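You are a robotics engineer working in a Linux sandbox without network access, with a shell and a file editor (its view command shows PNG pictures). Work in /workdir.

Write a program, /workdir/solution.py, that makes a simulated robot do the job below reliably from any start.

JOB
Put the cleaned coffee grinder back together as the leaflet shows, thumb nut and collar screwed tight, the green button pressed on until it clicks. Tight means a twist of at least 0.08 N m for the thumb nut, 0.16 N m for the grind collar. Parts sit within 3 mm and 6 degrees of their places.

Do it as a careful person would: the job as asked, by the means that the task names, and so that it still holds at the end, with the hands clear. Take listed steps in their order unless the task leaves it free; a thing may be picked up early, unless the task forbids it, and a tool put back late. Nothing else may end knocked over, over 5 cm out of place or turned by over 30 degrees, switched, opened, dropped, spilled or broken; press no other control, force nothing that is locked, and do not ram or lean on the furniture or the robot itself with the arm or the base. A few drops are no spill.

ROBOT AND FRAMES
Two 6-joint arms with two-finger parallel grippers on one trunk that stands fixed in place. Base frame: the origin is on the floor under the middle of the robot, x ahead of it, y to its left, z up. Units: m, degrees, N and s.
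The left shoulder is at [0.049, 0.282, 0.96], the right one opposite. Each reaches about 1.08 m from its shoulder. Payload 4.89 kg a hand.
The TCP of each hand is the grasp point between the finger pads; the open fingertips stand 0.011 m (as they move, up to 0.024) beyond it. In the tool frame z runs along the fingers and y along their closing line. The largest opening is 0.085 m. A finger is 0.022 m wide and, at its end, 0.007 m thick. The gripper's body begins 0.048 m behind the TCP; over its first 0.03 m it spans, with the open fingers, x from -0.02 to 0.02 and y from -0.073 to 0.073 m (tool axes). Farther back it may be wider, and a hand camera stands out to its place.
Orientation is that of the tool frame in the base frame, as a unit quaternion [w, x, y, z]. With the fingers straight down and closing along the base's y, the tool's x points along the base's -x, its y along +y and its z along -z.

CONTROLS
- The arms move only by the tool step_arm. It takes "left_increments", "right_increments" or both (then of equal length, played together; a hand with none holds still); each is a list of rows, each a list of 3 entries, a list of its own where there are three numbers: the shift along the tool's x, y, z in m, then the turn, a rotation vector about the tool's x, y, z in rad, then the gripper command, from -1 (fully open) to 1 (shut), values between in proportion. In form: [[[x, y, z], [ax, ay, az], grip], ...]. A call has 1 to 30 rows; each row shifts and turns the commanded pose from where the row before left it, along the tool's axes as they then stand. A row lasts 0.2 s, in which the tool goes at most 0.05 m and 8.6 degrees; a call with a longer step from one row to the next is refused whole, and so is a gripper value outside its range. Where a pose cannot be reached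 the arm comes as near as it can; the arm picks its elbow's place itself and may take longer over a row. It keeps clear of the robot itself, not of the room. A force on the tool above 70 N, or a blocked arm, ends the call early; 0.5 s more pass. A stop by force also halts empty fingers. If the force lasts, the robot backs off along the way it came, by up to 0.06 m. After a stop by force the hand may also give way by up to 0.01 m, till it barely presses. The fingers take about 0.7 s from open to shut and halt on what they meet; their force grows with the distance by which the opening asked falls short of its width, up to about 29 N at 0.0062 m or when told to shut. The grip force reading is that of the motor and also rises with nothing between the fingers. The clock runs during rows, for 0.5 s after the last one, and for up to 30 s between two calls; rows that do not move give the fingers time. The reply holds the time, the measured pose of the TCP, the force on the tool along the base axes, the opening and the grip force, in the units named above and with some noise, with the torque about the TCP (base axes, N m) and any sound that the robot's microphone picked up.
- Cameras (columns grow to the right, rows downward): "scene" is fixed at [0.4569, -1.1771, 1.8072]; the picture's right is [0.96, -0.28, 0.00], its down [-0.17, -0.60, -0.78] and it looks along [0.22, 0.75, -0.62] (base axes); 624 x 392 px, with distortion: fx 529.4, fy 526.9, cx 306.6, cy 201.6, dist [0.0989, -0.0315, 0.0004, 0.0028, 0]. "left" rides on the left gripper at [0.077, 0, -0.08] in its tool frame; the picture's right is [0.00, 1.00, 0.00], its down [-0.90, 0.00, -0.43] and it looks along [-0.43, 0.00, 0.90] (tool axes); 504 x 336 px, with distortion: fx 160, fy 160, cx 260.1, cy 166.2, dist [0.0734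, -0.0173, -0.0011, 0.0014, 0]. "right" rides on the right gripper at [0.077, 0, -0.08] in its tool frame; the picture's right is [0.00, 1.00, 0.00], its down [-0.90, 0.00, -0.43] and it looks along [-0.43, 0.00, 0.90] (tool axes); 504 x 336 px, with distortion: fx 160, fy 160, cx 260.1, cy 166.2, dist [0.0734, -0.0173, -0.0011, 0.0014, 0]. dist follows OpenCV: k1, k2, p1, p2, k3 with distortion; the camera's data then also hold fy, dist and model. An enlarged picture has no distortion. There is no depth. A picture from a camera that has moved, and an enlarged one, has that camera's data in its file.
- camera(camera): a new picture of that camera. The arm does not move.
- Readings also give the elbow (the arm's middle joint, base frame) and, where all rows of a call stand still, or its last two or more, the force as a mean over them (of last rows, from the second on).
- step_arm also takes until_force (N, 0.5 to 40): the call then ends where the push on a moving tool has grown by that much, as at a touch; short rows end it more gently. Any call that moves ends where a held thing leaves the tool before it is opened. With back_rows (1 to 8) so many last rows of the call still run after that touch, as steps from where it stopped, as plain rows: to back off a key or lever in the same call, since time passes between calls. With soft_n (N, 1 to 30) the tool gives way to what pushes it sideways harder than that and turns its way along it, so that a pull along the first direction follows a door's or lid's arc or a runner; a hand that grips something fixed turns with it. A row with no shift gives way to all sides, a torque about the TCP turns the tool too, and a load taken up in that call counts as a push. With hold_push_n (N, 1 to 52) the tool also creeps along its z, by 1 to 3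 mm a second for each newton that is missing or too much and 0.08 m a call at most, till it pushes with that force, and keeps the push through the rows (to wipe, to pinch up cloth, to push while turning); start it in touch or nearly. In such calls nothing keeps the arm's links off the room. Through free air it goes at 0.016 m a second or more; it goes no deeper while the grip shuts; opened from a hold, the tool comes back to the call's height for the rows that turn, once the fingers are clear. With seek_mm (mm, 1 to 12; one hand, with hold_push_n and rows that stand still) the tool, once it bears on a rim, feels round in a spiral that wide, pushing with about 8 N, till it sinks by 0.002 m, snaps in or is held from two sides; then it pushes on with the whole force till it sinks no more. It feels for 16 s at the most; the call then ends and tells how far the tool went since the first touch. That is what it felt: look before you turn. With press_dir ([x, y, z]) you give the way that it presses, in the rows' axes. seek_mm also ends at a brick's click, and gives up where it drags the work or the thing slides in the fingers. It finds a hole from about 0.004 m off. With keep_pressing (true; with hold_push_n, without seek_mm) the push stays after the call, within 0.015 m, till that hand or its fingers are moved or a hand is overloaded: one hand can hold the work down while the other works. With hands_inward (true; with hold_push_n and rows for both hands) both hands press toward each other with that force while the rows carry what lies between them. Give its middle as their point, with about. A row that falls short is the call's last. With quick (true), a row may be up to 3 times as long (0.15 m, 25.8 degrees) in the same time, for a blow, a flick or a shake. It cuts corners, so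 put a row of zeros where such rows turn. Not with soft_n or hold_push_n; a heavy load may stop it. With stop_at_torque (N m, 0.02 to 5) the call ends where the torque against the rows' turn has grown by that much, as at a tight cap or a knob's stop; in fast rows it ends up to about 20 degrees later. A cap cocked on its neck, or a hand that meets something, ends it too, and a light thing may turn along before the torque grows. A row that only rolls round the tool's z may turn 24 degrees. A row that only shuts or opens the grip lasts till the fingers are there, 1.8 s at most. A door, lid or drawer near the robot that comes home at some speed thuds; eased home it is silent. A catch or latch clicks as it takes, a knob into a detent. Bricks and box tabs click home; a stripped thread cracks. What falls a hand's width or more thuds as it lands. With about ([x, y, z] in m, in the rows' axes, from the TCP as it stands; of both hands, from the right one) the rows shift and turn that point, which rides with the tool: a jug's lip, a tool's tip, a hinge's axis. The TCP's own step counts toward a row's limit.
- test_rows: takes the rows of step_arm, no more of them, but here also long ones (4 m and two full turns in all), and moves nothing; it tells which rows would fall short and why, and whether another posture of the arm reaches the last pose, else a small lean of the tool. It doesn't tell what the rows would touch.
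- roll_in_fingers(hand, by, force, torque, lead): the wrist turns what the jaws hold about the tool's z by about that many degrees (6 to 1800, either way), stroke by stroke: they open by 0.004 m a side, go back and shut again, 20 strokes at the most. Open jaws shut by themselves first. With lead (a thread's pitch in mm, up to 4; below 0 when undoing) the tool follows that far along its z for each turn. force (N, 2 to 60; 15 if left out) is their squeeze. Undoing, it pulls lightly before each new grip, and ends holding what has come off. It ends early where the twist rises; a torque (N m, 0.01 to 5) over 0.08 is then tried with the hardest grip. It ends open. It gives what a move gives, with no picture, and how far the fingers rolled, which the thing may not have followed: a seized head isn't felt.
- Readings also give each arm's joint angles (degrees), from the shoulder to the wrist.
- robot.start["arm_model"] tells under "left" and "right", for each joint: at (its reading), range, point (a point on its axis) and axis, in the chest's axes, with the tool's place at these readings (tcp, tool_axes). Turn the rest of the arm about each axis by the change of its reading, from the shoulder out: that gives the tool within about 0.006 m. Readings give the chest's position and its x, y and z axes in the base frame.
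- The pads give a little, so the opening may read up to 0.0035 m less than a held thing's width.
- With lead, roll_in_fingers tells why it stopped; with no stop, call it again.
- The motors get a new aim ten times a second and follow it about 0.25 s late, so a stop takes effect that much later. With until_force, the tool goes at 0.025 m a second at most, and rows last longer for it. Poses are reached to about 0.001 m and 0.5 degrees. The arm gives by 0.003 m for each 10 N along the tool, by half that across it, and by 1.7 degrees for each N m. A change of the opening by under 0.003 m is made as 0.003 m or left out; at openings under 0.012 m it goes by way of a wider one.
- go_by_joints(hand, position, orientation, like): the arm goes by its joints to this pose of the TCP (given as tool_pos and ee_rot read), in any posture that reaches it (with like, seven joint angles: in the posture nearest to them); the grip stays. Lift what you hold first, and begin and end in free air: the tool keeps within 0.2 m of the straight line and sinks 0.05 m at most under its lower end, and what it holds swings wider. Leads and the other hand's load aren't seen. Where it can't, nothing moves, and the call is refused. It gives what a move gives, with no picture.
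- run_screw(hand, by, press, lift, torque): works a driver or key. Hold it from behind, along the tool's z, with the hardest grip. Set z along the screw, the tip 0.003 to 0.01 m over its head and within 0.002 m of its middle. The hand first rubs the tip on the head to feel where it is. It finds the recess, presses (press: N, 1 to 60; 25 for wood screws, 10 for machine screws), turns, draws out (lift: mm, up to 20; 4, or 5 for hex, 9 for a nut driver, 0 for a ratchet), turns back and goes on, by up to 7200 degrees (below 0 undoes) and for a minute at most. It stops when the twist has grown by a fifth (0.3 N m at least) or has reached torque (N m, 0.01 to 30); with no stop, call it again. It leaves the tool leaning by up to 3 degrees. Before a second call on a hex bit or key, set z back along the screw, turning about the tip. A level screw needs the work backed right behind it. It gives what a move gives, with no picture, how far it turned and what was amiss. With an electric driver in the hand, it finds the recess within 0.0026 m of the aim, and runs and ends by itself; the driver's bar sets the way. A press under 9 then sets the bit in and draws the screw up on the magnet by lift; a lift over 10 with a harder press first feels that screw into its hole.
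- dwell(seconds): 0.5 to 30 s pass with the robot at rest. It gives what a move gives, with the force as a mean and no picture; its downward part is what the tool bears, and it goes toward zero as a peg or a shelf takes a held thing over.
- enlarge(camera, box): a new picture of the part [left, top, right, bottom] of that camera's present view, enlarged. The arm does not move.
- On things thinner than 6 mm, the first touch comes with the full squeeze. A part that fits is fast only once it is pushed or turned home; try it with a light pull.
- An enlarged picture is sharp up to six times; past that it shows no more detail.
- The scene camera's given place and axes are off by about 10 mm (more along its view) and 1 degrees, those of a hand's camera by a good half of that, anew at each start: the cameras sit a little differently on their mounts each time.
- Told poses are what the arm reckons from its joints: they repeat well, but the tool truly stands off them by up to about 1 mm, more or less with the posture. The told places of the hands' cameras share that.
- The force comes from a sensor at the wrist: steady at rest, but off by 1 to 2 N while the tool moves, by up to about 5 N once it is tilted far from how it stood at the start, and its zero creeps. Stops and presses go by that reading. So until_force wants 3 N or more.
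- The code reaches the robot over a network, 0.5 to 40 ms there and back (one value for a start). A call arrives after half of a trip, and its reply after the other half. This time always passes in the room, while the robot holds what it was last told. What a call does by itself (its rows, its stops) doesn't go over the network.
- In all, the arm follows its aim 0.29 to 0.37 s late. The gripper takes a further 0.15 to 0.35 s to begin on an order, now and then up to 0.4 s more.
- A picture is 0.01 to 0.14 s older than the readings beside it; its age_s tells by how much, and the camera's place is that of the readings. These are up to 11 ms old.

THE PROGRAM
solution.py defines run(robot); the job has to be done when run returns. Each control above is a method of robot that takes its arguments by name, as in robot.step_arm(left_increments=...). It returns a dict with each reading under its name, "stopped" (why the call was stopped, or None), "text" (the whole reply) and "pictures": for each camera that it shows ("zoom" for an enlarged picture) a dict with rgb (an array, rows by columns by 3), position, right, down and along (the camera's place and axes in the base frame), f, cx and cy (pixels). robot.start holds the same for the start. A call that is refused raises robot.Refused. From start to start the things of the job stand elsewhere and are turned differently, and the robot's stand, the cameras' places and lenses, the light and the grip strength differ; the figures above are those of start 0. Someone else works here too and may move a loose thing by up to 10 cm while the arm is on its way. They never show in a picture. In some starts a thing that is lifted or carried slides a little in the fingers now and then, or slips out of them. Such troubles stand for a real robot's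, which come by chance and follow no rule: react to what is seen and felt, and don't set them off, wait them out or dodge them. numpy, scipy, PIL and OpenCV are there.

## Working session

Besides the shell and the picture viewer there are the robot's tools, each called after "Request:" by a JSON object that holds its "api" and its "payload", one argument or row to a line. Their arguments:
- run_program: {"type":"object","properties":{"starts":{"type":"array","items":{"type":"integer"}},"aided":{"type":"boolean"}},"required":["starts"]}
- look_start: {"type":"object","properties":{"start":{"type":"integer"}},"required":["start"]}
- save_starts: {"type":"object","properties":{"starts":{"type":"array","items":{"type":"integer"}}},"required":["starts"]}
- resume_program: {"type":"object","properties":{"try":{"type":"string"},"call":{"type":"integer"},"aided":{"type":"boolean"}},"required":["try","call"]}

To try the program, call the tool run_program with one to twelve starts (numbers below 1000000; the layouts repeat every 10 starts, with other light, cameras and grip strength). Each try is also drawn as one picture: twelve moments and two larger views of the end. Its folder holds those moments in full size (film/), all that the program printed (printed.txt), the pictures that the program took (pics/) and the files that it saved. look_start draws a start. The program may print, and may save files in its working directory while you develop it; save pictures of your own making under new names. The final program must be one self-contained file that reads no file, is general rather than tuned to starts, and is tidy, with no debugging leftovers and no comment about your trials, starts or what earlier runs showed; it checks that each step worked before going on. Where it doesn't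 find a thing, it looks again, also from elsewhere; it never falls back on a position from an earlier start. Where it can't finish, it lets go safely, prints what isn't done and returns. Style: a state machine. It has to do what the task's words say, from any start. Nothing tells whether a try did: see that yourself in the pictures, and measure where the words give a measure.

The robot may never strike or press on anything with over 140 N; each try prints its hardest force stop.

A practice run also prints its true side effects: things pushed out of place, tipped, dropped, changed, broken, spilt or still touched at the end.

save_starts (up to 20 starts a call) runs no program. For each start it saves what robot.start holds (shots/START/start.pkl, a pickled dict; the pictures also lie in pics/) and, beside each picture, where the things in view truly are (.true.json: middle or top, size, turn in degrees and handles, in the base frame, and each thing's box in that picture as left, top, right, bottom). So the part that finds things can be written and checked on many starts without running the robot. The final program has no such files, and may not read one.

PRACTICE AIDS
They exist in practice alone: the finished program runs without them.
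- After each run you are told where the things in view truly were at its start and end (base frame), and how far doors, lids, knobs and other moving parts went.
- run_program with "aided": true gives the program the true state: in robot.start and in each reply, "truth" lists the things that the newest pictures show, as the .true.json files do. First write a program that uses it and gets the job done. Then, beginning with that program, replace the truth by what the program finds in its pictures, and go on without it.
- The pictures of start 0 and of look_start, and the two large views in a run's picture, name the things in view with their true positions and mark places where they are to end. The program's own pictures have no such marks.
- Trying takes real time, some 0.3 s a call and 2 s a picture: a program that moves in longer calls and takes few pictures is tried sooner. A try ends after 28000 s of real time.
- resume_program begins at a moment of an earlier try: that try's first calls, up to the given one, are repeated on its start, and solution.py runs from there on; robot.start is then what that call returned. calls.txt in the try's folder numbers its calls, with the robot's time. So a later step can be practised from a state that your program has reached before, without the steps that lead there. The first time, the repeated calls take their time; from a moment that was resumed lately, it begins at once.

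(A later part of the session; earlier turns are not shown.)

```bash
cd /workdir; ls -la . src dev keep; wc -l src/*
```

```text
.:
total 44
drwxr-xr-x  9 agent agent 4096 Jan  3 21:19 .
drwxr-xr-x 22 root  root  4096 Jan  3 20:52 ..
drwxr-xr-x  2 agent agent 4096 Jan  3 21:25 dev
drwxr-xr-x  3 agent agent 4096 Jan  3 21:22 keep
drwxr-xr-x  2 agent agent 4096 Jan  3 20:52 pics
drwxr-xr-x 15 agent agent 4096 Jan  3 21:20 runs
drwxr-xr-x 22 agent agent 4096 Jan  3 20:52 shots
-rw-r--r--  1 agent agent 3225 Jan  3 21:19 solution.py
drwxr-xr-x  2 agent agent 4096 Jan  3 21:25 src
drwxr-xr-x  3 agent agent 4096 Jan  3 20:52 start0

dev:
total 68
drwxr-xr-x 2 agent agent 4096 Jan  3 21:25 .
drwxr-xr-x 9 agent agent 4096 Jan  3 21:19 ..
-rw-r--r-- 1 agent agent  748 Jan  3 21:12 ba1.py
-rw-r--r-- 1 agent agent 1741 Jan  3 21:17 ba2.py
-rw-r--r-- 1 agent agent 3136 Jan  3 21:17 ba3.py
-rw-r--r-- 1 agent agent 2585 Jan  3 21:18 ba4.py
-rw-r--r-- 1 agent agent 5363 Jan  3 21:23 ba5.py
-rw-r--r-- 1 agent agent 2018 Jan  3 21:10 base.py
-rw-r--r-- 1 agent agent 1207 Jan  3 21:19 collect.py
-rw-r--r-- 1 agent agent 1605 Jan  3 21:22 lib.py
-rw-r--r-- 1 agent agent  904 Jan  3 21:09 mont.py
-rw-r--r-- 1 agent agent 3712 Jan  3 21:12 off.py
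-rw-r--r-- 1 agent agent  696 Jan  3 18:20 stitch.py
-rw-r--r-- 1 agent agent 1220 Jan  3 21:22 t_cal.py
-rw-r--r-- 1 agent agent 1123 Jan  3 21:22 t_col.py
-rw-r--r-- 1 agent agent 1312 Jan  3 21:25 t_find.py

keep:
total 123984
drwxr-xr-x 3 agent agent     4096 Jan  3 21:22 .
drwxr-xr-x 9 agent agent     4096 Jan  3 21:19 ..
drwxr-xr-x 2 agent agent     4096 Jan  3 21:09 003
-rw-r--r-- 1 agent agent 28758271 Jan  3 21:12 d004.pkl
-rw-r--r-- 1 agent agent     3453 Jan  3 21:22 mounts.pkl
-rw-r--r-- 1 agent agent  9814862 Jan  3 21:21 s0.pkl
-rw-r--r-- 1 agent agent  9814867 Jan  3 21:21 s1.pkl
-rw-r--r-- 1 agent agent  9814874 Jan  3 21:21 s2.pkl
-rw-r--r-- 1 agent agent  9814875 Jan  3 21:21 s3.pkl
-rw-r--r-- 1 agent agent  9814869 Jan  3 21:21 s4.pkl
-rw-r--r-- 1 agent agent  9814872 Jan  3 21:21 s5.pkl
-rw-r--r-- 1 agent agent  9815093 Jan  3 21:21 s6.pkl
-rw-r--r-- 1 agent agent  9814864 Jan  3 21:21 s7.pkl
-rw-r--r-- 1 agent agent  9814863 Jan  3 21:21 s8.pkl
-rw-r--r-- 1 agent agent  9814865 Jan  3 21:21 s9.pkl

src:
total 52
drwxr-xr-x 2 agent agent 4096 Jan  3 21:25 .
drwxr-xr-x 9 agent agent 4096 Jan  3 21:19 ..
-rw-r--r-- 1 agent agent 4592 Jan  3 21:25 10_base.py
-rw-r--r-- 1 agent agent 3934 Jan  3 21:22 20_solids.py
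-rw-r--r-- 1 agent agent 8834 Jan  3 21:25 25_parts.py
-rw-r--r-- 1 agent agent 9089 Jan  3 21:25 30_vision.py
-rw-r--r-- 1 agent agent 5497 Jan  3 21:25 35_find.py
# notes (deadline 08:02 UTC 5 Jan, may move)
Leaflet order: button(pin on base) , cup (slide between rails under spout), paddle, cone, nut(screw), ring burr (tabs in slots), gasket, collar(screw), hopper, guard, lid
UR5e arms, bases (0.06,+-0.42,0.96); reach is tight -> leaning grasps (about closing axis) + planner. Counter z=0.822. Body front = (sin yaw,-cos yaw); layouts 0,5,8,9 face away.
dev/mont.py OUT COLS files... (env W,G) makes montages. keep/003 = close-ups of all parts (start 1).
  125 src/10_base.py
   87 src/20_solids.py
  172 src/25_parts.py
  175 src/30_vision.py
  104 src/35_find.py
  663 total
```

```bash
cd /workdir; cat src/10_base.py src/20_solids.py src/25_parts.py
```

```text
"""Puts the coffee grinder together in the order of its leaflet.

The hand cameras are calibrated on the fingers, the counter is surveyed, and then a
state machine takes each part through: plan, approach, grasp, carry, align, seat, check.
Lengths are in metres, angles in degrees; tables of dimensions are in millimetres.
"""
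import itertools
from dataclasses import dataclass, field

import cv2
import numpy as np
from scipy.optimize import least_squares
from scipy.spatial.transform import Rotation

MM = 1e-3
UP = np.array([0.0, 0.0, 1.0])
COUNTER_HEIGHT = 0.822
FULL_OPENING = 0.085
SIGHTING_SCORE = 0.2


# ---------------------------------------------------------------- geometry

def unit(v):
    return v / np.maximum(np.linalg.norm(v, axis=-1, keepdims=True), 1e-12)


def wrap(angle, period=360.0):
    return (angle + period / 2) % period - period / 2


def heading(v):
    return np.degrees(np.arctan2(v[..., 1], v[..., 0]))


def turn(axis, angle):
    """Rotation matrix, or a stack of them, about a coordinate axis."""
    vector = np.radians(np.asarray(angle, float))[..., None] * np.eye(3)["xyz".index(axis)]
    return Rotation.from_rotvec(vector).as_matrix()


def tool_axes(yaw, lean):
    """Fingers down, tipped by `lean` about their level closing line to point towards `yaw`."""
    return turn("z", yaw) @ turn("y", -np.asarray(lean, float)) @ np.diag([-1.0, 1.0, -1.0])


@dataclass
class Frame:
    p: np.ndarray = field(default_factory=lambda: np.zeros(3))
    R: np.ndarray = field(default_factory=lambda: np.eye(3))

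    def __matmul__(self, other):
        return Frame(self.out(other.p), self.R @ other.R)

    def out(self, points):
        return np.asarray(points) @ self.R.T + self.p

    def into(self, points):
        return (np.asarray(points) - self.p) @ self.R

    def inverse(self):
        return Frame(-self.p @ self.R, self.R.T)

    def shifted(self, by):
        return Frame(self.p + by, self.R)

    def nudged(self, change):
        """Shifted by change[:3] (mm) and turned by change[3:] (degrees), in the outer axes."""
        spin = Rotation.from_rotvec(np.radians(change[3:])).as_matrix()
        return Frame(self.p + change[:3] * MM, spin @ self.R)

    @property
    def yaw(self):
        return float(heading(self.R[:, 0]))

    @property
    def tilt(self):
        return float(np.degrees(np.arccos(np.clip(self.R[2, 2], -1, 1))))


def grid(*axes):
    return np.stack(np.meshgrid(*axes, indexing="ij"), -1).reshape(-1, len(axes))


def span(half, step):
    count = int(round(half / step))
    return np.arange(-count, count + 1) * step


def fingertip_reach(opening):
    """How far the fingertips stand beyond the TCP: the fingers swing on a link."""
    link = 0.05715
    return 0.024 - link + np.sqrt(link ** 2 - (opening / 2 - 0.0058) ** 2)


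class Kinematics:
    """Closed-form reach test for one arm in its elbow-up posture."""

    def __init__(self, model, chest):
        point, axis = np.array(model["point"]), np.array(model["axis"])
        self.base = point[0] + chest
        self.sideways = (point - point[0]) @ axis[1]
        in_plane = point - np.outer(self.sideways, axis[1])
        self.upper, self.fore, self.wrist = (
            np.linalg.norm(in_plane[b] - in_plane[a]) for a, b in ((1, 3), (3, 4), (5, 6)))
        self.hand = np.linalg.norm(model["tcp"] - point[6])

    def solve(self, p, R):
        """For stacks of tool poses: spare reach, pan, roll and the wrist's and elbow's places."""
        z = R[:, :, 2]
        centre = p - self.hand * z
        flat = np.linalg.norm((centre - self.base)[:, :2], axis=1)
        pan = heading(centre - self.base) - np.degrees(np.arcsin(np.clip(self.sideways[6] / flat, -1, 1)))
        ahead, left = turn("z", pan)[:, :, 0], turn("z", pan)[:, :, 1]
        link = unit(np.cross(z, left))
        knuckle = centre - self.wrist * link
        out, rise = ((knuckle - self.base) * ahead).sum(1), knuckle[:, 2] - self.base[2]
        stretch = np.hypot(out, rise)
        bend = (self.upper ** 2 + stretch ** 2 - self.fore ** 2) / (2 * self.upper * stretch)
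        slope = np.arctan2(rise, out) + np.arccos(np.clip(bend, -1, 1))
        elbow = self.base + self.upper * (np.cos(slope)[:, None] * ahead + np.sin(slope)[:, None] * UP)
        forearm_end = knuckle + (self.sideways[4] - self.sideways[5]) * left
        roll = np.degrees(np.arctan2(-(R[:, :, 1] * link).sum(1), -(R[:, :, 0] * link).sum(1)))
        spare = np.minimum(self.upper + self.fore - stretch, stretch - 0.25)
        return spare, pan, roll, (centre, knuckle, forearm_end, elbow)


# ---------------------------------------------------------------- shapes

@dataclass
class Solid:
    """A union of boxes (x0, x1, y0, y1, z0, z1, corner radius) and tubes (r0, r1, z0, z1), in mm."""
    frame: Frame
    boxes: tuple = ()
    tubes: tuple = ()

    def distance(self, points):
        x, y, z = np.moveaxis(self.frame.into(points) / MM, -1, 0)
        radius = np.hypot(x, y)
        sections = [(np.maximum(radius - r1, r0 - radius if r0 else -r1), z0, z1) for r0, r1, z0, z1 in self.tubes]
        for x0, x1, y0, y1, z0, z1, corner in self.boxes:
            flat = corner_distance(np.maximum(x0 - x, x - x1) + corner, np.maximum(y0 - y, y - y1) + corner)
            sections.append((flat - corner, z0, z1))
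        return MM * np.min([corner_distance(flat, np.maximum(z0 - z, z - z1)) for flat, z0, z1 in sections], 0)


def corner_distance(a, b):
    return np.hypot(np.maximum(a, 0), np.maximum(b, 0)) + np.minimum(np.maximum(a, b), 0)


def hand_solid(tool, opening):
    """The fingers and the palm, as far as they can hide something from the hand's camera."""
    half, tip = opening / MM / 2, fingertip_reach(opening) / MM
    boxes = [(-20, 20, -45, 45, -100, -48, 0)]
    for depth, y0, y1, z0, z1 in ((11, half, half + 7, tip - 38, tip), (8, half + 6, half + 14, tip - 40, tip - 6),
                                  (20, half, max(half + 32, 65), -90, tip - 38)):
        boxes += [(-depth, depth, y0, y1, z0, z1, 0), (-depth, depth, -y1, -y0, z0, z1, 0)]
    return Solid(tool, boxes)


def hidden(points, eye, solids, margin=1 * MM):
    """Which points lie behind one of the solids, seen from the eye."""
    steps = np.geomspace(0.04, 0.9, 36)[:, None]
    along = points[..., None, :] + (eye - points)[..., None, :] * steps
    blocked = np.zeros(points.shape[:-1], bool)
    for solid in solids:
        blocked |= solid.distance(along).min(-1) < margin
    return blocked


# An edge sample is a row: point, tangent, outward direction, radius of its rounding and
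# contrast (BRIGHT or DARK: how the inner side looks against the outer one).
POINT, TANGENT, OUTWARD, FILLET, CONTRAST = slice(0, 3), slice(3, 6), slice(6, 9), 9, 10
BRIGHT, DARK, ANY = -1, 1, 0


def edge_rows(points, tangent, outward, fillet, contrast):
    rows = np.empty((len(points), 11))
    rows[:, POINT], rows[:, TANGENT], rows[:, OUTWARD] = points * MM, tangent, outward
    rows[:, FILLET], rows[:, CONTRAST] = fillet * MM, contrast
    return rows


def line(a, b, outward, contrast, count=8, fillet=0.0):
    a, b = np.array(a, float), np.array(b, float)
    return edge_rows(np.linspace(a, b, count + 2)[1:-1], unit(b - a), outward, fillet, contrast)


def radial(angle):
    angle = np.radians(angle)
    return np.stack([np.cos(angle), np.sin(angle), 0 * angle], -1)


def arc(radius, height, start, end, contrast, fillet=0.0, step=5.0, centre=(0, 0)):
    angles = np.arange(start + step / 2, end, step)
    points = radial(angles) * radius + [*centre, height]
    return edge_rows(points, radial(angles + 90), radial(angles), fillet, contrast)


def pad_edges(opening):
    """Edges of both finger pads in the tool frame: a grey side face and a black gripping face."""
    half, tip = opening / MM / 2, fingertip_reach(opening) / MM
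    heel, rows = tip - 37.4, []
    for side in (-1, 1):
        face, inner, outer = side * half, side * (half + 1.46), side * (half + 6.57)
        rows += [line((11, inner, heel), (11, inner, tip - 4), (0, -side, 0), BRIGHT, 14),
                 line((11, outer, heel), (11, outer, tip - 12), (0, side, 0), BRIGHT, 12),
                 line((11, inner, heel), (11, outer, heel), (0, 0, -1), ANY, 5),
                 line((9.66, inner, tip - 1.34), (9.66, outer, tip - 1.34), UP, ANY, 5),
                 line((-11, face, heel), (-11, face, tip - 4), (-1, 0, 0), DARK, 14),
                 line((-8, face, tip), (8, face, tip), UP, DARK, 10)]
    return np.vstack(rows)


# ---------------------------------------------------------------- the grinder and its parts

@dataclass(frozen=True)
class Part:
    """A round part. Its frame lies in the middle of its foot; all sizes are in mm."""
    name: str
    tubes: tuple
    faces: tuple = ()       # circles seen all round: radius, height, contrast
    drums: tuple = ()       # cylinders seen by their outline: radius, foot, top, contrast, rounding
    colours: tuple = ()     # colour, radius, height and half the arc's angle about the near side
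    seat: tuple = (0, 0, 0)  # its place in the grinder's frame
    entry: float = 0        # how far over its seat it first meets the grinder
    width: float = 0        # what the fingers close on
    hold: float = 0         # the height of the fingers' lowest corner
    pinch: float = 0        # the radius of the wall, for a part that is held by its wall

    @property
    def radius(self):
        return max(tube[1] for tube in self.tubes) * MM

    @property
    def height(self):
        return max(tube[3] for tube in self.tubes) * MM

    def solid(self, frame):
        return Solid(frame, tubes=self.tubes)

    def edges(self, eye):
        near, away = heading(eye), np.hypot(*eye[:2]) / MM
        rows = [arc(radius, height, 0, 360, contrast) for radius, height, contrast in self.faces]
        for radius, foot, top, contrast, fillet in self.drums:
            half = np.degrees(np.arccos(min(1, radius / away)))
            if top is not None:
                rows.append(arc(radius - fillet, top - fillet, near + half, near + 360 - half, contrast, fillet))
            if foot is not None and half > 30:
                rows.append(arc(radius, foot, near - half, near + half, contrast))
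        return np.vstack(rows)


BUTTON = Part(
    "green button", tubes=((0, 11, 0, 15),), drums=((11, 0, 15, ANY, 2.5),),
    colours=(("green", 7, 15, 180), ("not green", 19, 8, 180)),
    seat=(122, 52, 14), entry=8, width=22, hold=2.5)
CUP = Part(
    "grounds cup", tubes=((26, 28, 0, 70), (0, 28, 0, 2)), faces=((26.3, 70, DARK),), drums=((27.6, 1, 70, ANY, 0),),
    colours=(("grey", 20, 70, 180), ("black", 23, 70, 180), ("not black", 31, 70, 70), ("wood", 35, 0, 60)),
    seat=(85, 0, 14), entry=2, width=56, hold=42)
PADDLE = Part(
    "paddle wheel", tubes=((4.3, 21, 0, 8), (4.3, 9, 0, 12)), faces=((4.28, 12, DARK), (9, 12, BRIGHT)),
    drums=((21, 0, 3.5, ANY, 0),),
    colours=(("white", 15, 4, 180), ("white", 6.6, 12, 180), ("wood", 28, 2, 180)),
    seat=(0, 0, 150), entry=40, width=42, hold=0.8)
CONE = Part(
    "cone burr", tubes=((4.3, 13.5, 0, 8), (4.3, 11.5, 0, 18)), faces=((4.28, 18, DARK), (9, 18, ANY)),
    drums=((13.3, 0, None, ANY, 0),),
    colours=(("white", 6.6, 18, 180), ("wood", 18, 0, 100), ("wood", 24, 9, 180)),
    seat=(0, 0, 162), entry=28, width=26, hold=1.5)
NUT = Part(
    "thumb nut", tubes=((3.3, 9.5, 0, 14),), faces=((3.3, 14, DARK), (9.5, 14, ANY)), drums=((9.5, 0, None, ANY, 0),),
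    colours=(("brass", 6.5, 14, 180), ("not brass", 18, 7, 180)),
    seat=(0, 0, 180), entry=10, width=19, hold=2)
RING = Part(
    "ring burr", tubes=((15.4, 21.5, 0, 26), (15.4, 25, 0, 12)), faces=((15.4, 26, DARK), (19, 26, BRIGHT)),
    drums=((21.3, 0, 26, DARK, 0),),
    colours=(("white", 17.2, 26, 180), ("black", 21.5, 22, 50), ("not white", 9, 26, 180)),
    seat=(0, 0, 158), entry=36, width=43, hold=13)
GASKET = Part(
    "gasket", tubes=((16, 25, 0, 11),), faces=((15.85, 11, DARK), (24.85, 11, ANY)), drums=((24.8, 0, None, ANY, 0),),
    colours=(("orange", 20.5, 11, 180), ("not orange", 33, 5, 180)),
    seat=(0, 0, 178), entry=16, width=50, hold=1.5)
COLLAR = Part(
    "grind collar", tubes=((26, 30, 0, 50),), faces=((26, 50, DARK),), drums=((30, 0, 50, ANY, 0),),
    colours=(("black", 26, 50, 180), ("black", 17, 50, 180), ("black", 5, 50, 180), ("black", 27, 15, 60),
             ("not black", 35, 0, 100), ("not black", 35, 50, -100)),
    seat=(0, 0, 150), entry=44, width=60, hold=24)
HOPPER = Part(
    "bean hopper", tubes=((52, 55, 42, 85), (41, 55, 33, 43), (31, 45, 23, 33), (22, 34, 13, 23), (19, 23, 0, 14)),
    faces=((55, 85, ANY), (52, 85, ANY), (22.1, 14, DARK)), drums=((55, 42, None, ANY, 0), (51.3, None, 43, ANY, 0)),
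    colours=(("black", 20.3, 14, 180), ("not black", 28, 20, 180), ("not black", 42, 34, 180), ("wood", 54, 60, 180)),
    seat=(0, 0, 189), entry=11, width=3, hold=60, pinch=53.5)
GUARD = Part(
    "finger guard", tubes=((0, 18, 0, 22), (0, 25, 21, 26), (0, 16, 21, 30), (0, 6.5, 0, 55)),
    drums=((25, None, 23.8, DARK, 0), (6.6, None, 55, DARK, 2), (18, 0, None, DARK, 0)),
    colours=(("black", 21, 24, 180), ("black", 12, 27, 180), ("not black", 30, 24, -100), ("not black", 30, 0, 100)),
    seat=(0, 0, 195), entry=12, width=13, hold=35)
LID = Part(
    "hopper lid", tubes=((0, 51, 0, 8), (0, 56, 8, 12), (0, 10.5, 0, 29)),
    drums=((56, 8, 11.3, DARK, 1), (10.5, None, 29, BRIGHT, 1.5)),
    colours=(("black", 50, 11, 180), ("black", 35, 11, 180), ("white", 5, 29, 180), ("not black", 64, 8, 180)),
    seat=(0, 0, 266), entry=8, width=21, hold=14)
LEAFLET_ORDER = (BUTTON, CUP, PADDLE, CONE, NUT, RING, GASKET, COLLAR, HOPPER, GUARD, LID)

# The grinder's frame lies on the counter under its shaft, with x towards its front.
GRINDER_BOXES = ((-60, 140, -70, 70, 0, 14, 3), (-55.5, 55.5, -55.5, 55.5, 0, 150, 10), (50, 76, -12, 12, 106, 127, 0),
                 (61, 107, 29.5, 33.5, 0, 20, 0), (61, 107, -33.5, -29.5, 0, 20, 0))
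GRINDER_TUBES = ((22, 25.7, 150, 166), (0, 4, 150, 190))
CHAMBER = Part(
    "burr chamber", tubes=GRINDER_TUBES, faces=((22.1, 166, DARK), (25.4, 166, BRIGHT)),
    colours=(("black", 44, 150, 180), ("white", 23.7, 166, 180)))


def rim_edges():
    """The chamber's rim: two arcs of seven straight pieces, with a slot on either side."""
    rows = []
    for middle in (0, 180):
        corners = middle + np.linspace(-77.25, 77.25, 8)
        for a, b in zip(corners, corners[1:]):
            for radius, contrast in ((25.65, BRIGHT), (22.35, DARK)):
                rows.append(line(radial(a) * radius, radial(b) * radius, radial((a + b) / 2), contrast, 6))
        for a, side in ((corners[0], -90), (corners[-1], 90)):
            rows.append(line(radial(a) * 25.65, radial(a) * 22.35, radial(a + side), BRIGHT, 3))
    rows = np.vstack(rows)
    rows[:, POINT] += 166 * MM * UP
    return rows


def cap_edges(eye):
    """The black cap: its outline on the far sides, its border with the red housing on the near ones."""
    rows = []
    for side in (0, 90, 180, 270):
        out, along = radial(side), radial(side + 90)
        corner = ((out + along) * 34.3)[:2]
        for half, height, sign, limits in ((53.8, 148.7, -1, (50, 20)), (55.3, 142.3, 1, (72, 120))):
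            if sign * (eye @ out / MM - limits[0]) > 0:
                middle = out * half + UP * height
                rows.append(line(middle - along * 34.3, middle + along * 34.3, out, DARK, 16))
            if sign * (eye @ radial(side + 45) / MM - limits[1]) > 0:
                rows.append(arc(half - 34.3, height, side + 10, side + 80, DARK, step=10, centre=corner))
    return np.vstack(rows)


def pin_edges(eye):
    pin = np.array(BUTTON.seat, float)
    near = heading(eye - pin * MM)
    rows = [arc(2.8, 22, 0, 360, ANY, step=12, centre=pin[:2])]
    for out in radial(near + np.array([-88, 88])):
        rows.append(line(pin + 4 * out + 2 * UP, pin + 4 * out + 7 * UP, out, BRIGHT, 6))
    return np.vstack(rows)


def plate_edges(eye):
    """The base plate's outline, its rails and the button's pin, as far as the housing leaves them in sight."""
    rows = [pin_edges(eye)]
    for side in (-1, 1):
        for rail in (-31.5, 31.5):
            rows.append(line((62, rail + side * 1.9, 19.7), (106, rail + side * 1.9, 19.7), (0, side, 0), BRIGHT))
    corners = np.array([(136, -66, 0), (136, 66, 0), (-56, 66, 0), (-56, -66, 0), (136, -66, 0)])
    for side, a, b in zip((0, 90, 180, 270), corners, corners[1:]):
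        height = UP * (4 if (eye / MM - a) @ radial(side) > 4 else 10)
        rows.append(line(a + height, b + height, radial(side), DARK, 24, fillet=4))
    rows = np.vstack(rows)
    return rows[~hidden(rows[:, POINT], eye, [Solid(Frame(), GRINDER_BOXES[1:3])], 3 * MM)]


def grinder_edges(eye):
    return np.vstack([rim_edges(), cap_edges(eye), plate_edges(eye)])


# The leaflet's frame lies in the middle of its lower edge, with x towards the reader.
LEAFLET_HALF_WIDTH, LEAFLET_LENGTH, LEAFLET_LEAN = 210, 300, 28


def leaflet_points(across, along):
    flat = grid([0], across, along) * MM
    return flat @ turn("y", -LEAFLET_LEAN).T


def leaflet_solid(frame):
    board = frame @ Frame(R=turn("y", -LEAFLET_LEAN))
    return Solid(board, ((-170, 0, -LEAFLET_HALF_WIDTH, LEAFLET_HALF_WIDTH, 0, LEAFLET_LENGTH, 0),))
```

```bash
cd /workdir; cat src/30_vision.py src/35_find.py
```

```text
# ---------------------------------------------------------------- pictures

def told_camera(picture):
    axes = np.array([picture["right"], picture["down"], picture["along"]], float).T
    return Frame(np.array(picture["position"], float), Rotation.from_matrix(axes).as_matrix())


def sample(image, pixels, interpolation=cv2.INTER_LINEAR):
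    flat = np.clip(pixels.reshape(-1, 2), -9, 9999).astype(np.float32)
    padded = np.resize(flat, (len(flat) // 1000 + 1, 1000, 2))
    values = cv2.remap(image, padded, None, interpolation, borderMode=cv2.BORDER_REPLICATE)
    return values.reshape(-1, *image.shape[2:])[:len(flat)].reshape(*pixels.shape[:-1], *image.shape[2:])


def ramp(value, none, full):
    return np.clip((value - none) / (full - none), 0, 1)


def colour_maps(image):
    """Colour classes by two ratios that hardly change with the light."""
    red, green, blue = np.moveaxis(image, -1, 0)
    redness, yellowness = (red - green) / (red + green + 4), (green - blue) / (green + blue + 4)
    grey = ramp(yellowness, 0.26, 0.16) * ramp(np.abs(redness - 0.05), 0.25, 0.15)
    deep = ramp(yellowness, 0.42, 0.54)
    return {"grey": grey,
            "white": grey * ramp(green, 14, 34),
            "black": np.maximum(grey * ramp(green, 70, 30), ramp(red, 16, 8)),
            "wood": ramp(yellowness, 0.16, 0.25) * ramp(yellowness, 0.66, 0.54) * ramp(np.abs(redness - 0.24), 0.2, 0.14),
            "brass": deep * ramp(np.abs(redness - 0.2), 0.18, 0.1),
            "orange": deep * ramp(redness, 0.28, 0.35),
            "red": ramp(redness, 0.4, 0.5) * ramp(yellowness, 0.62, 0.5),
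            "green": ramp(redness, -0.08, -0.22)}


class View:
    """A picture, the place of its camera and the solids that hide things in it."""

    def __init__(self, picture, camera, blockers=()):
        self.camera, self.blockers = camera, list(blockers)
        self.focal = np.array([picture["f"], picture.get("fy", picture["f"])])
        self.centre = np.array([picture["cx"], picture["cy"]])
        self.distortion = picture.get("dist", (0.0, 0.0))
        self.image = cv2.GaussianBlur(np.asarray(picture["rgb"], np.float32), (0, 0), 0.8)
        self.size = np.array(self.image.shape[1::-1])
        self.cache = {}

    def project(self, points):
        local = self.camera.into(points)
        flat = local[..., :2] / np.maximum(local[..., 2:], 1e-3)
        square = np.minimum((flat ** 2).sum(-1, keepdims=True), 4)
        return flat * (1 + self.distortion[0] * square + self.distortion[1] * square ** 2) * self.focal + self.centre

    def holds(self, pixels, border=4):
        return ((pixels > border) & (pixels < self.size - 1 - border)).all(-1)

    def pixels_per_metre(self, point):
        return self.focal[0] / max(self.camera.into(point)[2], 0.02)

    def slopes(self, blur):
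        """Gradients of the colour's logarithm along the columns and the rows."""
        if blur not in self.cache:
            soft = cv2.GaussianBlur(np.log(self.image + 8), (0, 0), blur)
            self.cache[blur] = [cv2.Sobel(soft, -1, a, 1 - a) * blur / 8 for a in (1, 0)]
        return self.cache[blur]

    def colour(self, name):
        """How much each pixel has the named colour, from 0 to 1."""
        if name.startswith("not "):
            return 1 - self.colour(name[4:])
        if name not in self.cache:
            self.cache.update(colour_maps(self.image))
        return self.cache[name]

    def share(self, name, points):
        """How much of each set of points in the picture shows the colour; 0 where most lie outside."""
        pixels = self.project(points)
        inside = self.holds(pixels, 0)
        return (sample(self.colour(name), pixels) * inside).sum(-1) / np.maximum(inside.sum(-1), 0.6 * inside.shape[-1])

    def outline(self, edges, frame):
        """The edge samples in sight: their points, their normals in the picture, their contrast."""
        eye = frame.into(self.camera.p)
        rows = edges(eye)
        across = unit(np.cross(rows[:, TANGENT], rows[:, POINT] - eye))
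        across *= np.sign((across * rows[:, OUTWARD]).sum(1))[:, None]
        points = frame.out(rows[:, POINT] + across * rows[:, FILLET, None])
        pixels = self.project(points)
        along = unit(self.project(points + 1e-4 * rows[:, TANGENT] @ frame.R.T) - pixels)
        normal = np.stack([along[:, 1], -along[:, 0]], 1)
        normal *= np.sign((normal * (self.project(points + 1e-4 * across @ frame.R.T) - pixels)).sum(1))[:, None]
        seen = self.holds(pixels) & ~hidden(points, self.camera.p, self.blockers)
        return points[seen], normal[seen], rows[seen, CONTRAST]

    def edge_support(self, edges, frame, shifts, blur):
        """For each shift of the frame and each edge sample, how well the picture's slopes agree (up to 1)."""
        points, normal, contrast = self.outline(edges, frame)
        if not len(points):
            return np.zeros((len(shifts), 0))
        pixels = self.project(points + shifts[:, None])
        dx, dy = (sample(slope, pixels) for slope in self.slopes(blur))
        outward = dx * normal[:, :1] + dy * normal[:, 1:]
        agreement = (outward ** 2).sum(-1) / ((dx ** 2 + dy ** 2).sum(-1) + 1e-9)
        strength = np.linalg.norm(outward, axis=-1)
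        return (2 * agreement - 1) * strength / (strength + 0.08) * (outward.sum(-1) * contrast >= 0)

    def find_edges(self, pixels, normal, contrast, reach):
        """The offset of the best edge along each normal, and whether there is one."""
        offsets = span(reach + 1.5, 0.5)
        colours = sample(self.image, pixels[:, None] + normal[:, None] * offsets[:, None], cv2.INTER_CUBIC)
        change, offsets = colours[:, 4:] - colours[:, :-4], offsets[3:-3]
        strength = np.linalg.norm(change, axis=2) * (change.sum(2) * contrast[:, None] >= 0)
        before, here, after = strength[:, :-2], strength[:, 1:-1], strength[:, 2:]
        peaks = here * (here >= before) * (here > after)
        best = np.arange(len(here)), (peaks / (1 + (offsets / reach) ** 2)).argmax(1)
        between = (before[best] - after[best]) / np.minimum(before[best] - 2 * here[best] + after[best], -1e-6)
        return offsets[best[1]] + 0.25 * np.clip(between, -1, 1), peaks[best] > 2.5


def best_shift(views, edges, frame, shifts, step):
    """The frame moved by that one of the shifts at which its edges are best supported."""
    support = []
    for view in views:
        blur = max(1, round(0.6 * step * view.pixels_per_metre(frame.p)))
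        support.append(view.edge_support(edges, frame, shifts, blur))
    support = np.hstack(support)
    score = support.sum(1) / max(support.shape[1], 20)
    return frame.shifted(shifts[score.argmax()]), float(score.max())


def fit_edges(views, edges, start, freedom, prior=None, reaches=(7, 4, 2.5, 2.5)):
    """Fits a frame so that its edges lie on those of the pictures.

    `freedom` holds how far it may plausibly be from the prior: three shifts (mm) and three
    turns (degrees). Returns the frame and the share of the edge samples that were matched.
    """
    prior, freedom = prior or start, np.array(freedom, float)
    free = freedom > 0
    change = np.r_[(start.p - prior.p) / MM, np.degrees(Rotation.from_matrix(start.R @ prior.R.T).as_rotvec())]

    def misses(values):
        change[free] = values
        frame = prior.nudged(change)
        return np.concatenate([((view.project(frame.out(local)) - pixels) * normal).sum(1)
                               for view, local, pixels, normal in matches])

    for reach in reaches:
        frame, matches, total = prior.nudged(change), [], 0
        for view in views:
            points, normal, contrast = view.outline(edges, frame)
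            if len(points):
                pixels = view.project(points)
                offset, found = view.find_edges(pixels, normal, contrast, reach)
                pixels = pixels + normal * offset[:, None]
                matches.append((view, frame.into(points[found]), pixels[found], normal[found]))
                total += len(points)
        if sum(len(match[1]) for match in matches) < 12:
            return start, 0.0
        for width in (reach / 2, reach / 4):
            weight = 3 / np.sqrt(1 + (misses(change[free]) / width) ** 2) / reach
            result = least_squares(lambda x: np.r_[misses(x) * weight, x / freedom[free]], change[free], method="lm")
            left_over = misses(result.x)
    return prior.nudged(change), float((np.abs(left_over) < 1).sum() / total)


def calibrate_on_fingers(pictures, nominal, opening):
    """The camera's true frame in the tool frame, and the quality of that fit."""
    views = [View(picture, nominal) for picture in pictures]
    rows = pad_edges(opening)
    tool = Frame()
    for half, step in ((24 * MM, 1.5 * MM), (2.5 * MM, 0.5 * MM)):
        tool, _ = best_shift(views, lambda eye: rows, tool, grid(*[span(half, step)] * 3), step)
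    tool, quality = fit_edges(views, lambda eye: rows, tool, (9, 9, 9, 1, 1, 1), reaches=(9, 7, 5, 4, 2.5, 2.5))
    return tool.inverse() @ nominal, quality


# ---------------------------------------------------------------- finding things

def level_shifts(half, step):
    return grid(span(half, step), span(half, step), [0])


def colour_match(view, part, places):
    """How well the picture's colours suit the part standing at each of the places."""
    score = np.ones(len(places))
    near = heading(view.camera.p - places)
    for name, radius, height, half in part.colours:
        alive = np.flatnonzero(score > 0.1)
        if len(alive):
            angles = near[alive, None] + np.linspace(-half, half, 13)[:-1] + half / 12 + (180 if half < 0 else 0)
            score[alive] *= view.share(name, places[alive, None] + (radial(angles) * radius + UP * height) * MM)
    return score


def sightings(view, part, places, step, count=3):
    """The likeliest spots of a standing part, by colour and outline: a list of (score, frame)."""
    places = places[view.holds(view.project(places + UP * part.colours[0][2] * MM), 10)]
    score, found = colour_match(view, part, places), []
    for _ in range(4 * count):
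        if len(found) == count or not len(score) or score.max() <= 0.1:
            break
        colours, place = score.max(), places[score.argmax()]
        score[np.linalg.norm(places - place, axis=1) < 12 * MM] = 0
        if not hidden(place + UP * part.height, view.camera.p, view.blockers):
            frame, _ = best_shift([view], part.edges, Frame(place), level_shifts(8 * MM, step / 2), step / 2)
            frame, outline = best_shift([view], part.edges, frame, level_shifts(step / 2, step / 6), step / 6)
            found.append((outline * np.sqrt(colours), frame))
    return found


def spot_red_housing(views, counter):
    """A rough place of the grinder: where all the views see red."""
    places = grid(np.arange(0.4, 1.2, 0.01), np.arange(-0.8, 0.8, 0.01), [counter])
    core = grid(*[span(0.03, 0.03)] * 2, [0.04, 0.07, 0.1])
    score = np.sum([np.sqrt(view.share("red", places[:, None] + core)) for view in views], 0)
    return places[score.argmax()] if score.max() > 0.6 else None


def find_grinder(views, near, edges=grinder_edges):
    """The grinder's frame and the quality of its fit, from the chamber's rim and the outline."""
    places = near + level_shifts(0.2, 2 * MM)
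    found = [sighting for view in views for sighting in sightings(view, CHAMBER, places, 2 * MM)]
    if not found:
        return None, 0.0
    place = max(found, key=lambda sighting: sighting[0])[1].p
    turned = [best_shift(views, edges, Frame(place, turn("z", yaw)), level_shifts(2 * MM, 2 * MM), 3 * MM)
              for yaw in range(0, 360, 2)]
    frame = max(turned, key=lambda result: result[1])[0]
    return fit_edges(views, edges, frame, (5, 5, 5, 0, 0, 3))


def find_leaflet(views, grinder):
    """The leaflet's frame: a light board with the counter's wood before and beside it."""
    half = LEAFLET_HALF_WIDTH
    rims = [leaflet_points(np.linspace(6 - half, half - 6, 12), [8]),
            leaflet_points([8 - half, half - 8], np.linspace(10, 200, 8))]
    beyond = [grid([12], np.linspace(-half, half, 12), [0]) * MM,
              leaflet_points([-half - 14, half + 14], np.linspace(5, 70, 6))]
    best, places, yaws = None, grid(np.arange(0.55, 1.1, 0.01), grinder.p[1] + span(0.8, 0.01), grinder.p[2:]), span(45, 3)
    for _ in range(2):
        results = []
        for view, yaw in itertools.product(views, yaws):
            score = np.ones(len(places))
            for name, points in zip(("white", "white", "wood", "wood"), rims + beyond):
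                alive = score > 0.2
                score[alive] *= view.share(name, places[alive, None] + points @ turn("z", 180 + yaw).T)
            results.append((score.max(), yaw, places[score > score.max() - 0.01].mean(0)))
        score, yaw, place = max(results, key=lambda result: result[0])
        best = Frame(place, turn("z", 180 + yaw)) if score > 0.25 else None
        places, yaws = place + level_shifts(0.02, 2 * MM), yaw + span(3, 0.5)
    return best


def find_wall(views, grinder):
    """A frame on the counter's far edge, with x into the wall."""
    results = []
    places = grinder.p + grid(np.arange(0.06, 0.5, 4 * MM), [0], [0])
    for yaw in span(30, 1):
        edge = places[:, None] + grid([0], span(0.5, 0.02), [0]) @ turn("z", yaw).T
        score = 0
        for view in views:
            wood = [sample(view.colour("wood"), view.project(edge + radial(yaw) * by)) for by in (-0.01, 0.01, 0.05, 0.1)]
            score = score + (wood[0] * np.prod(1 - np.array(wood[1:]), 0) * view.holds(view.project(edge))
                             * ~hidden(edge, view.camera.p, view.blockers[1:], 0.02)).sum(1)
        results.append((score.max(), Frame(places[score.argmax()], turn("z", yaw))))
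    return max(results, key=lambda result: result[0])[1]


def find_parts(views, parts, places, taken=()):
    """The best spot of each part that is seen, no two of them overlapping."""
    seen = [(score, part, frame) for view in views for part in parts
            for score, frame in sightings(view, part, places, 2 * MM) if score > SIGHTING_SCORE]
    found = dict(taken)
    for score, part, frame in sorted(seen, key=lambda sighting: -sighting[0]):
        if part not in found and all(np.linalg.norm(frame.p - spot.p) > max(part.radius, other.radius)
                                     for other, spot in found.items()):
            found[part] = frame
    return {part: found[part] for part in parts if part in found}
```

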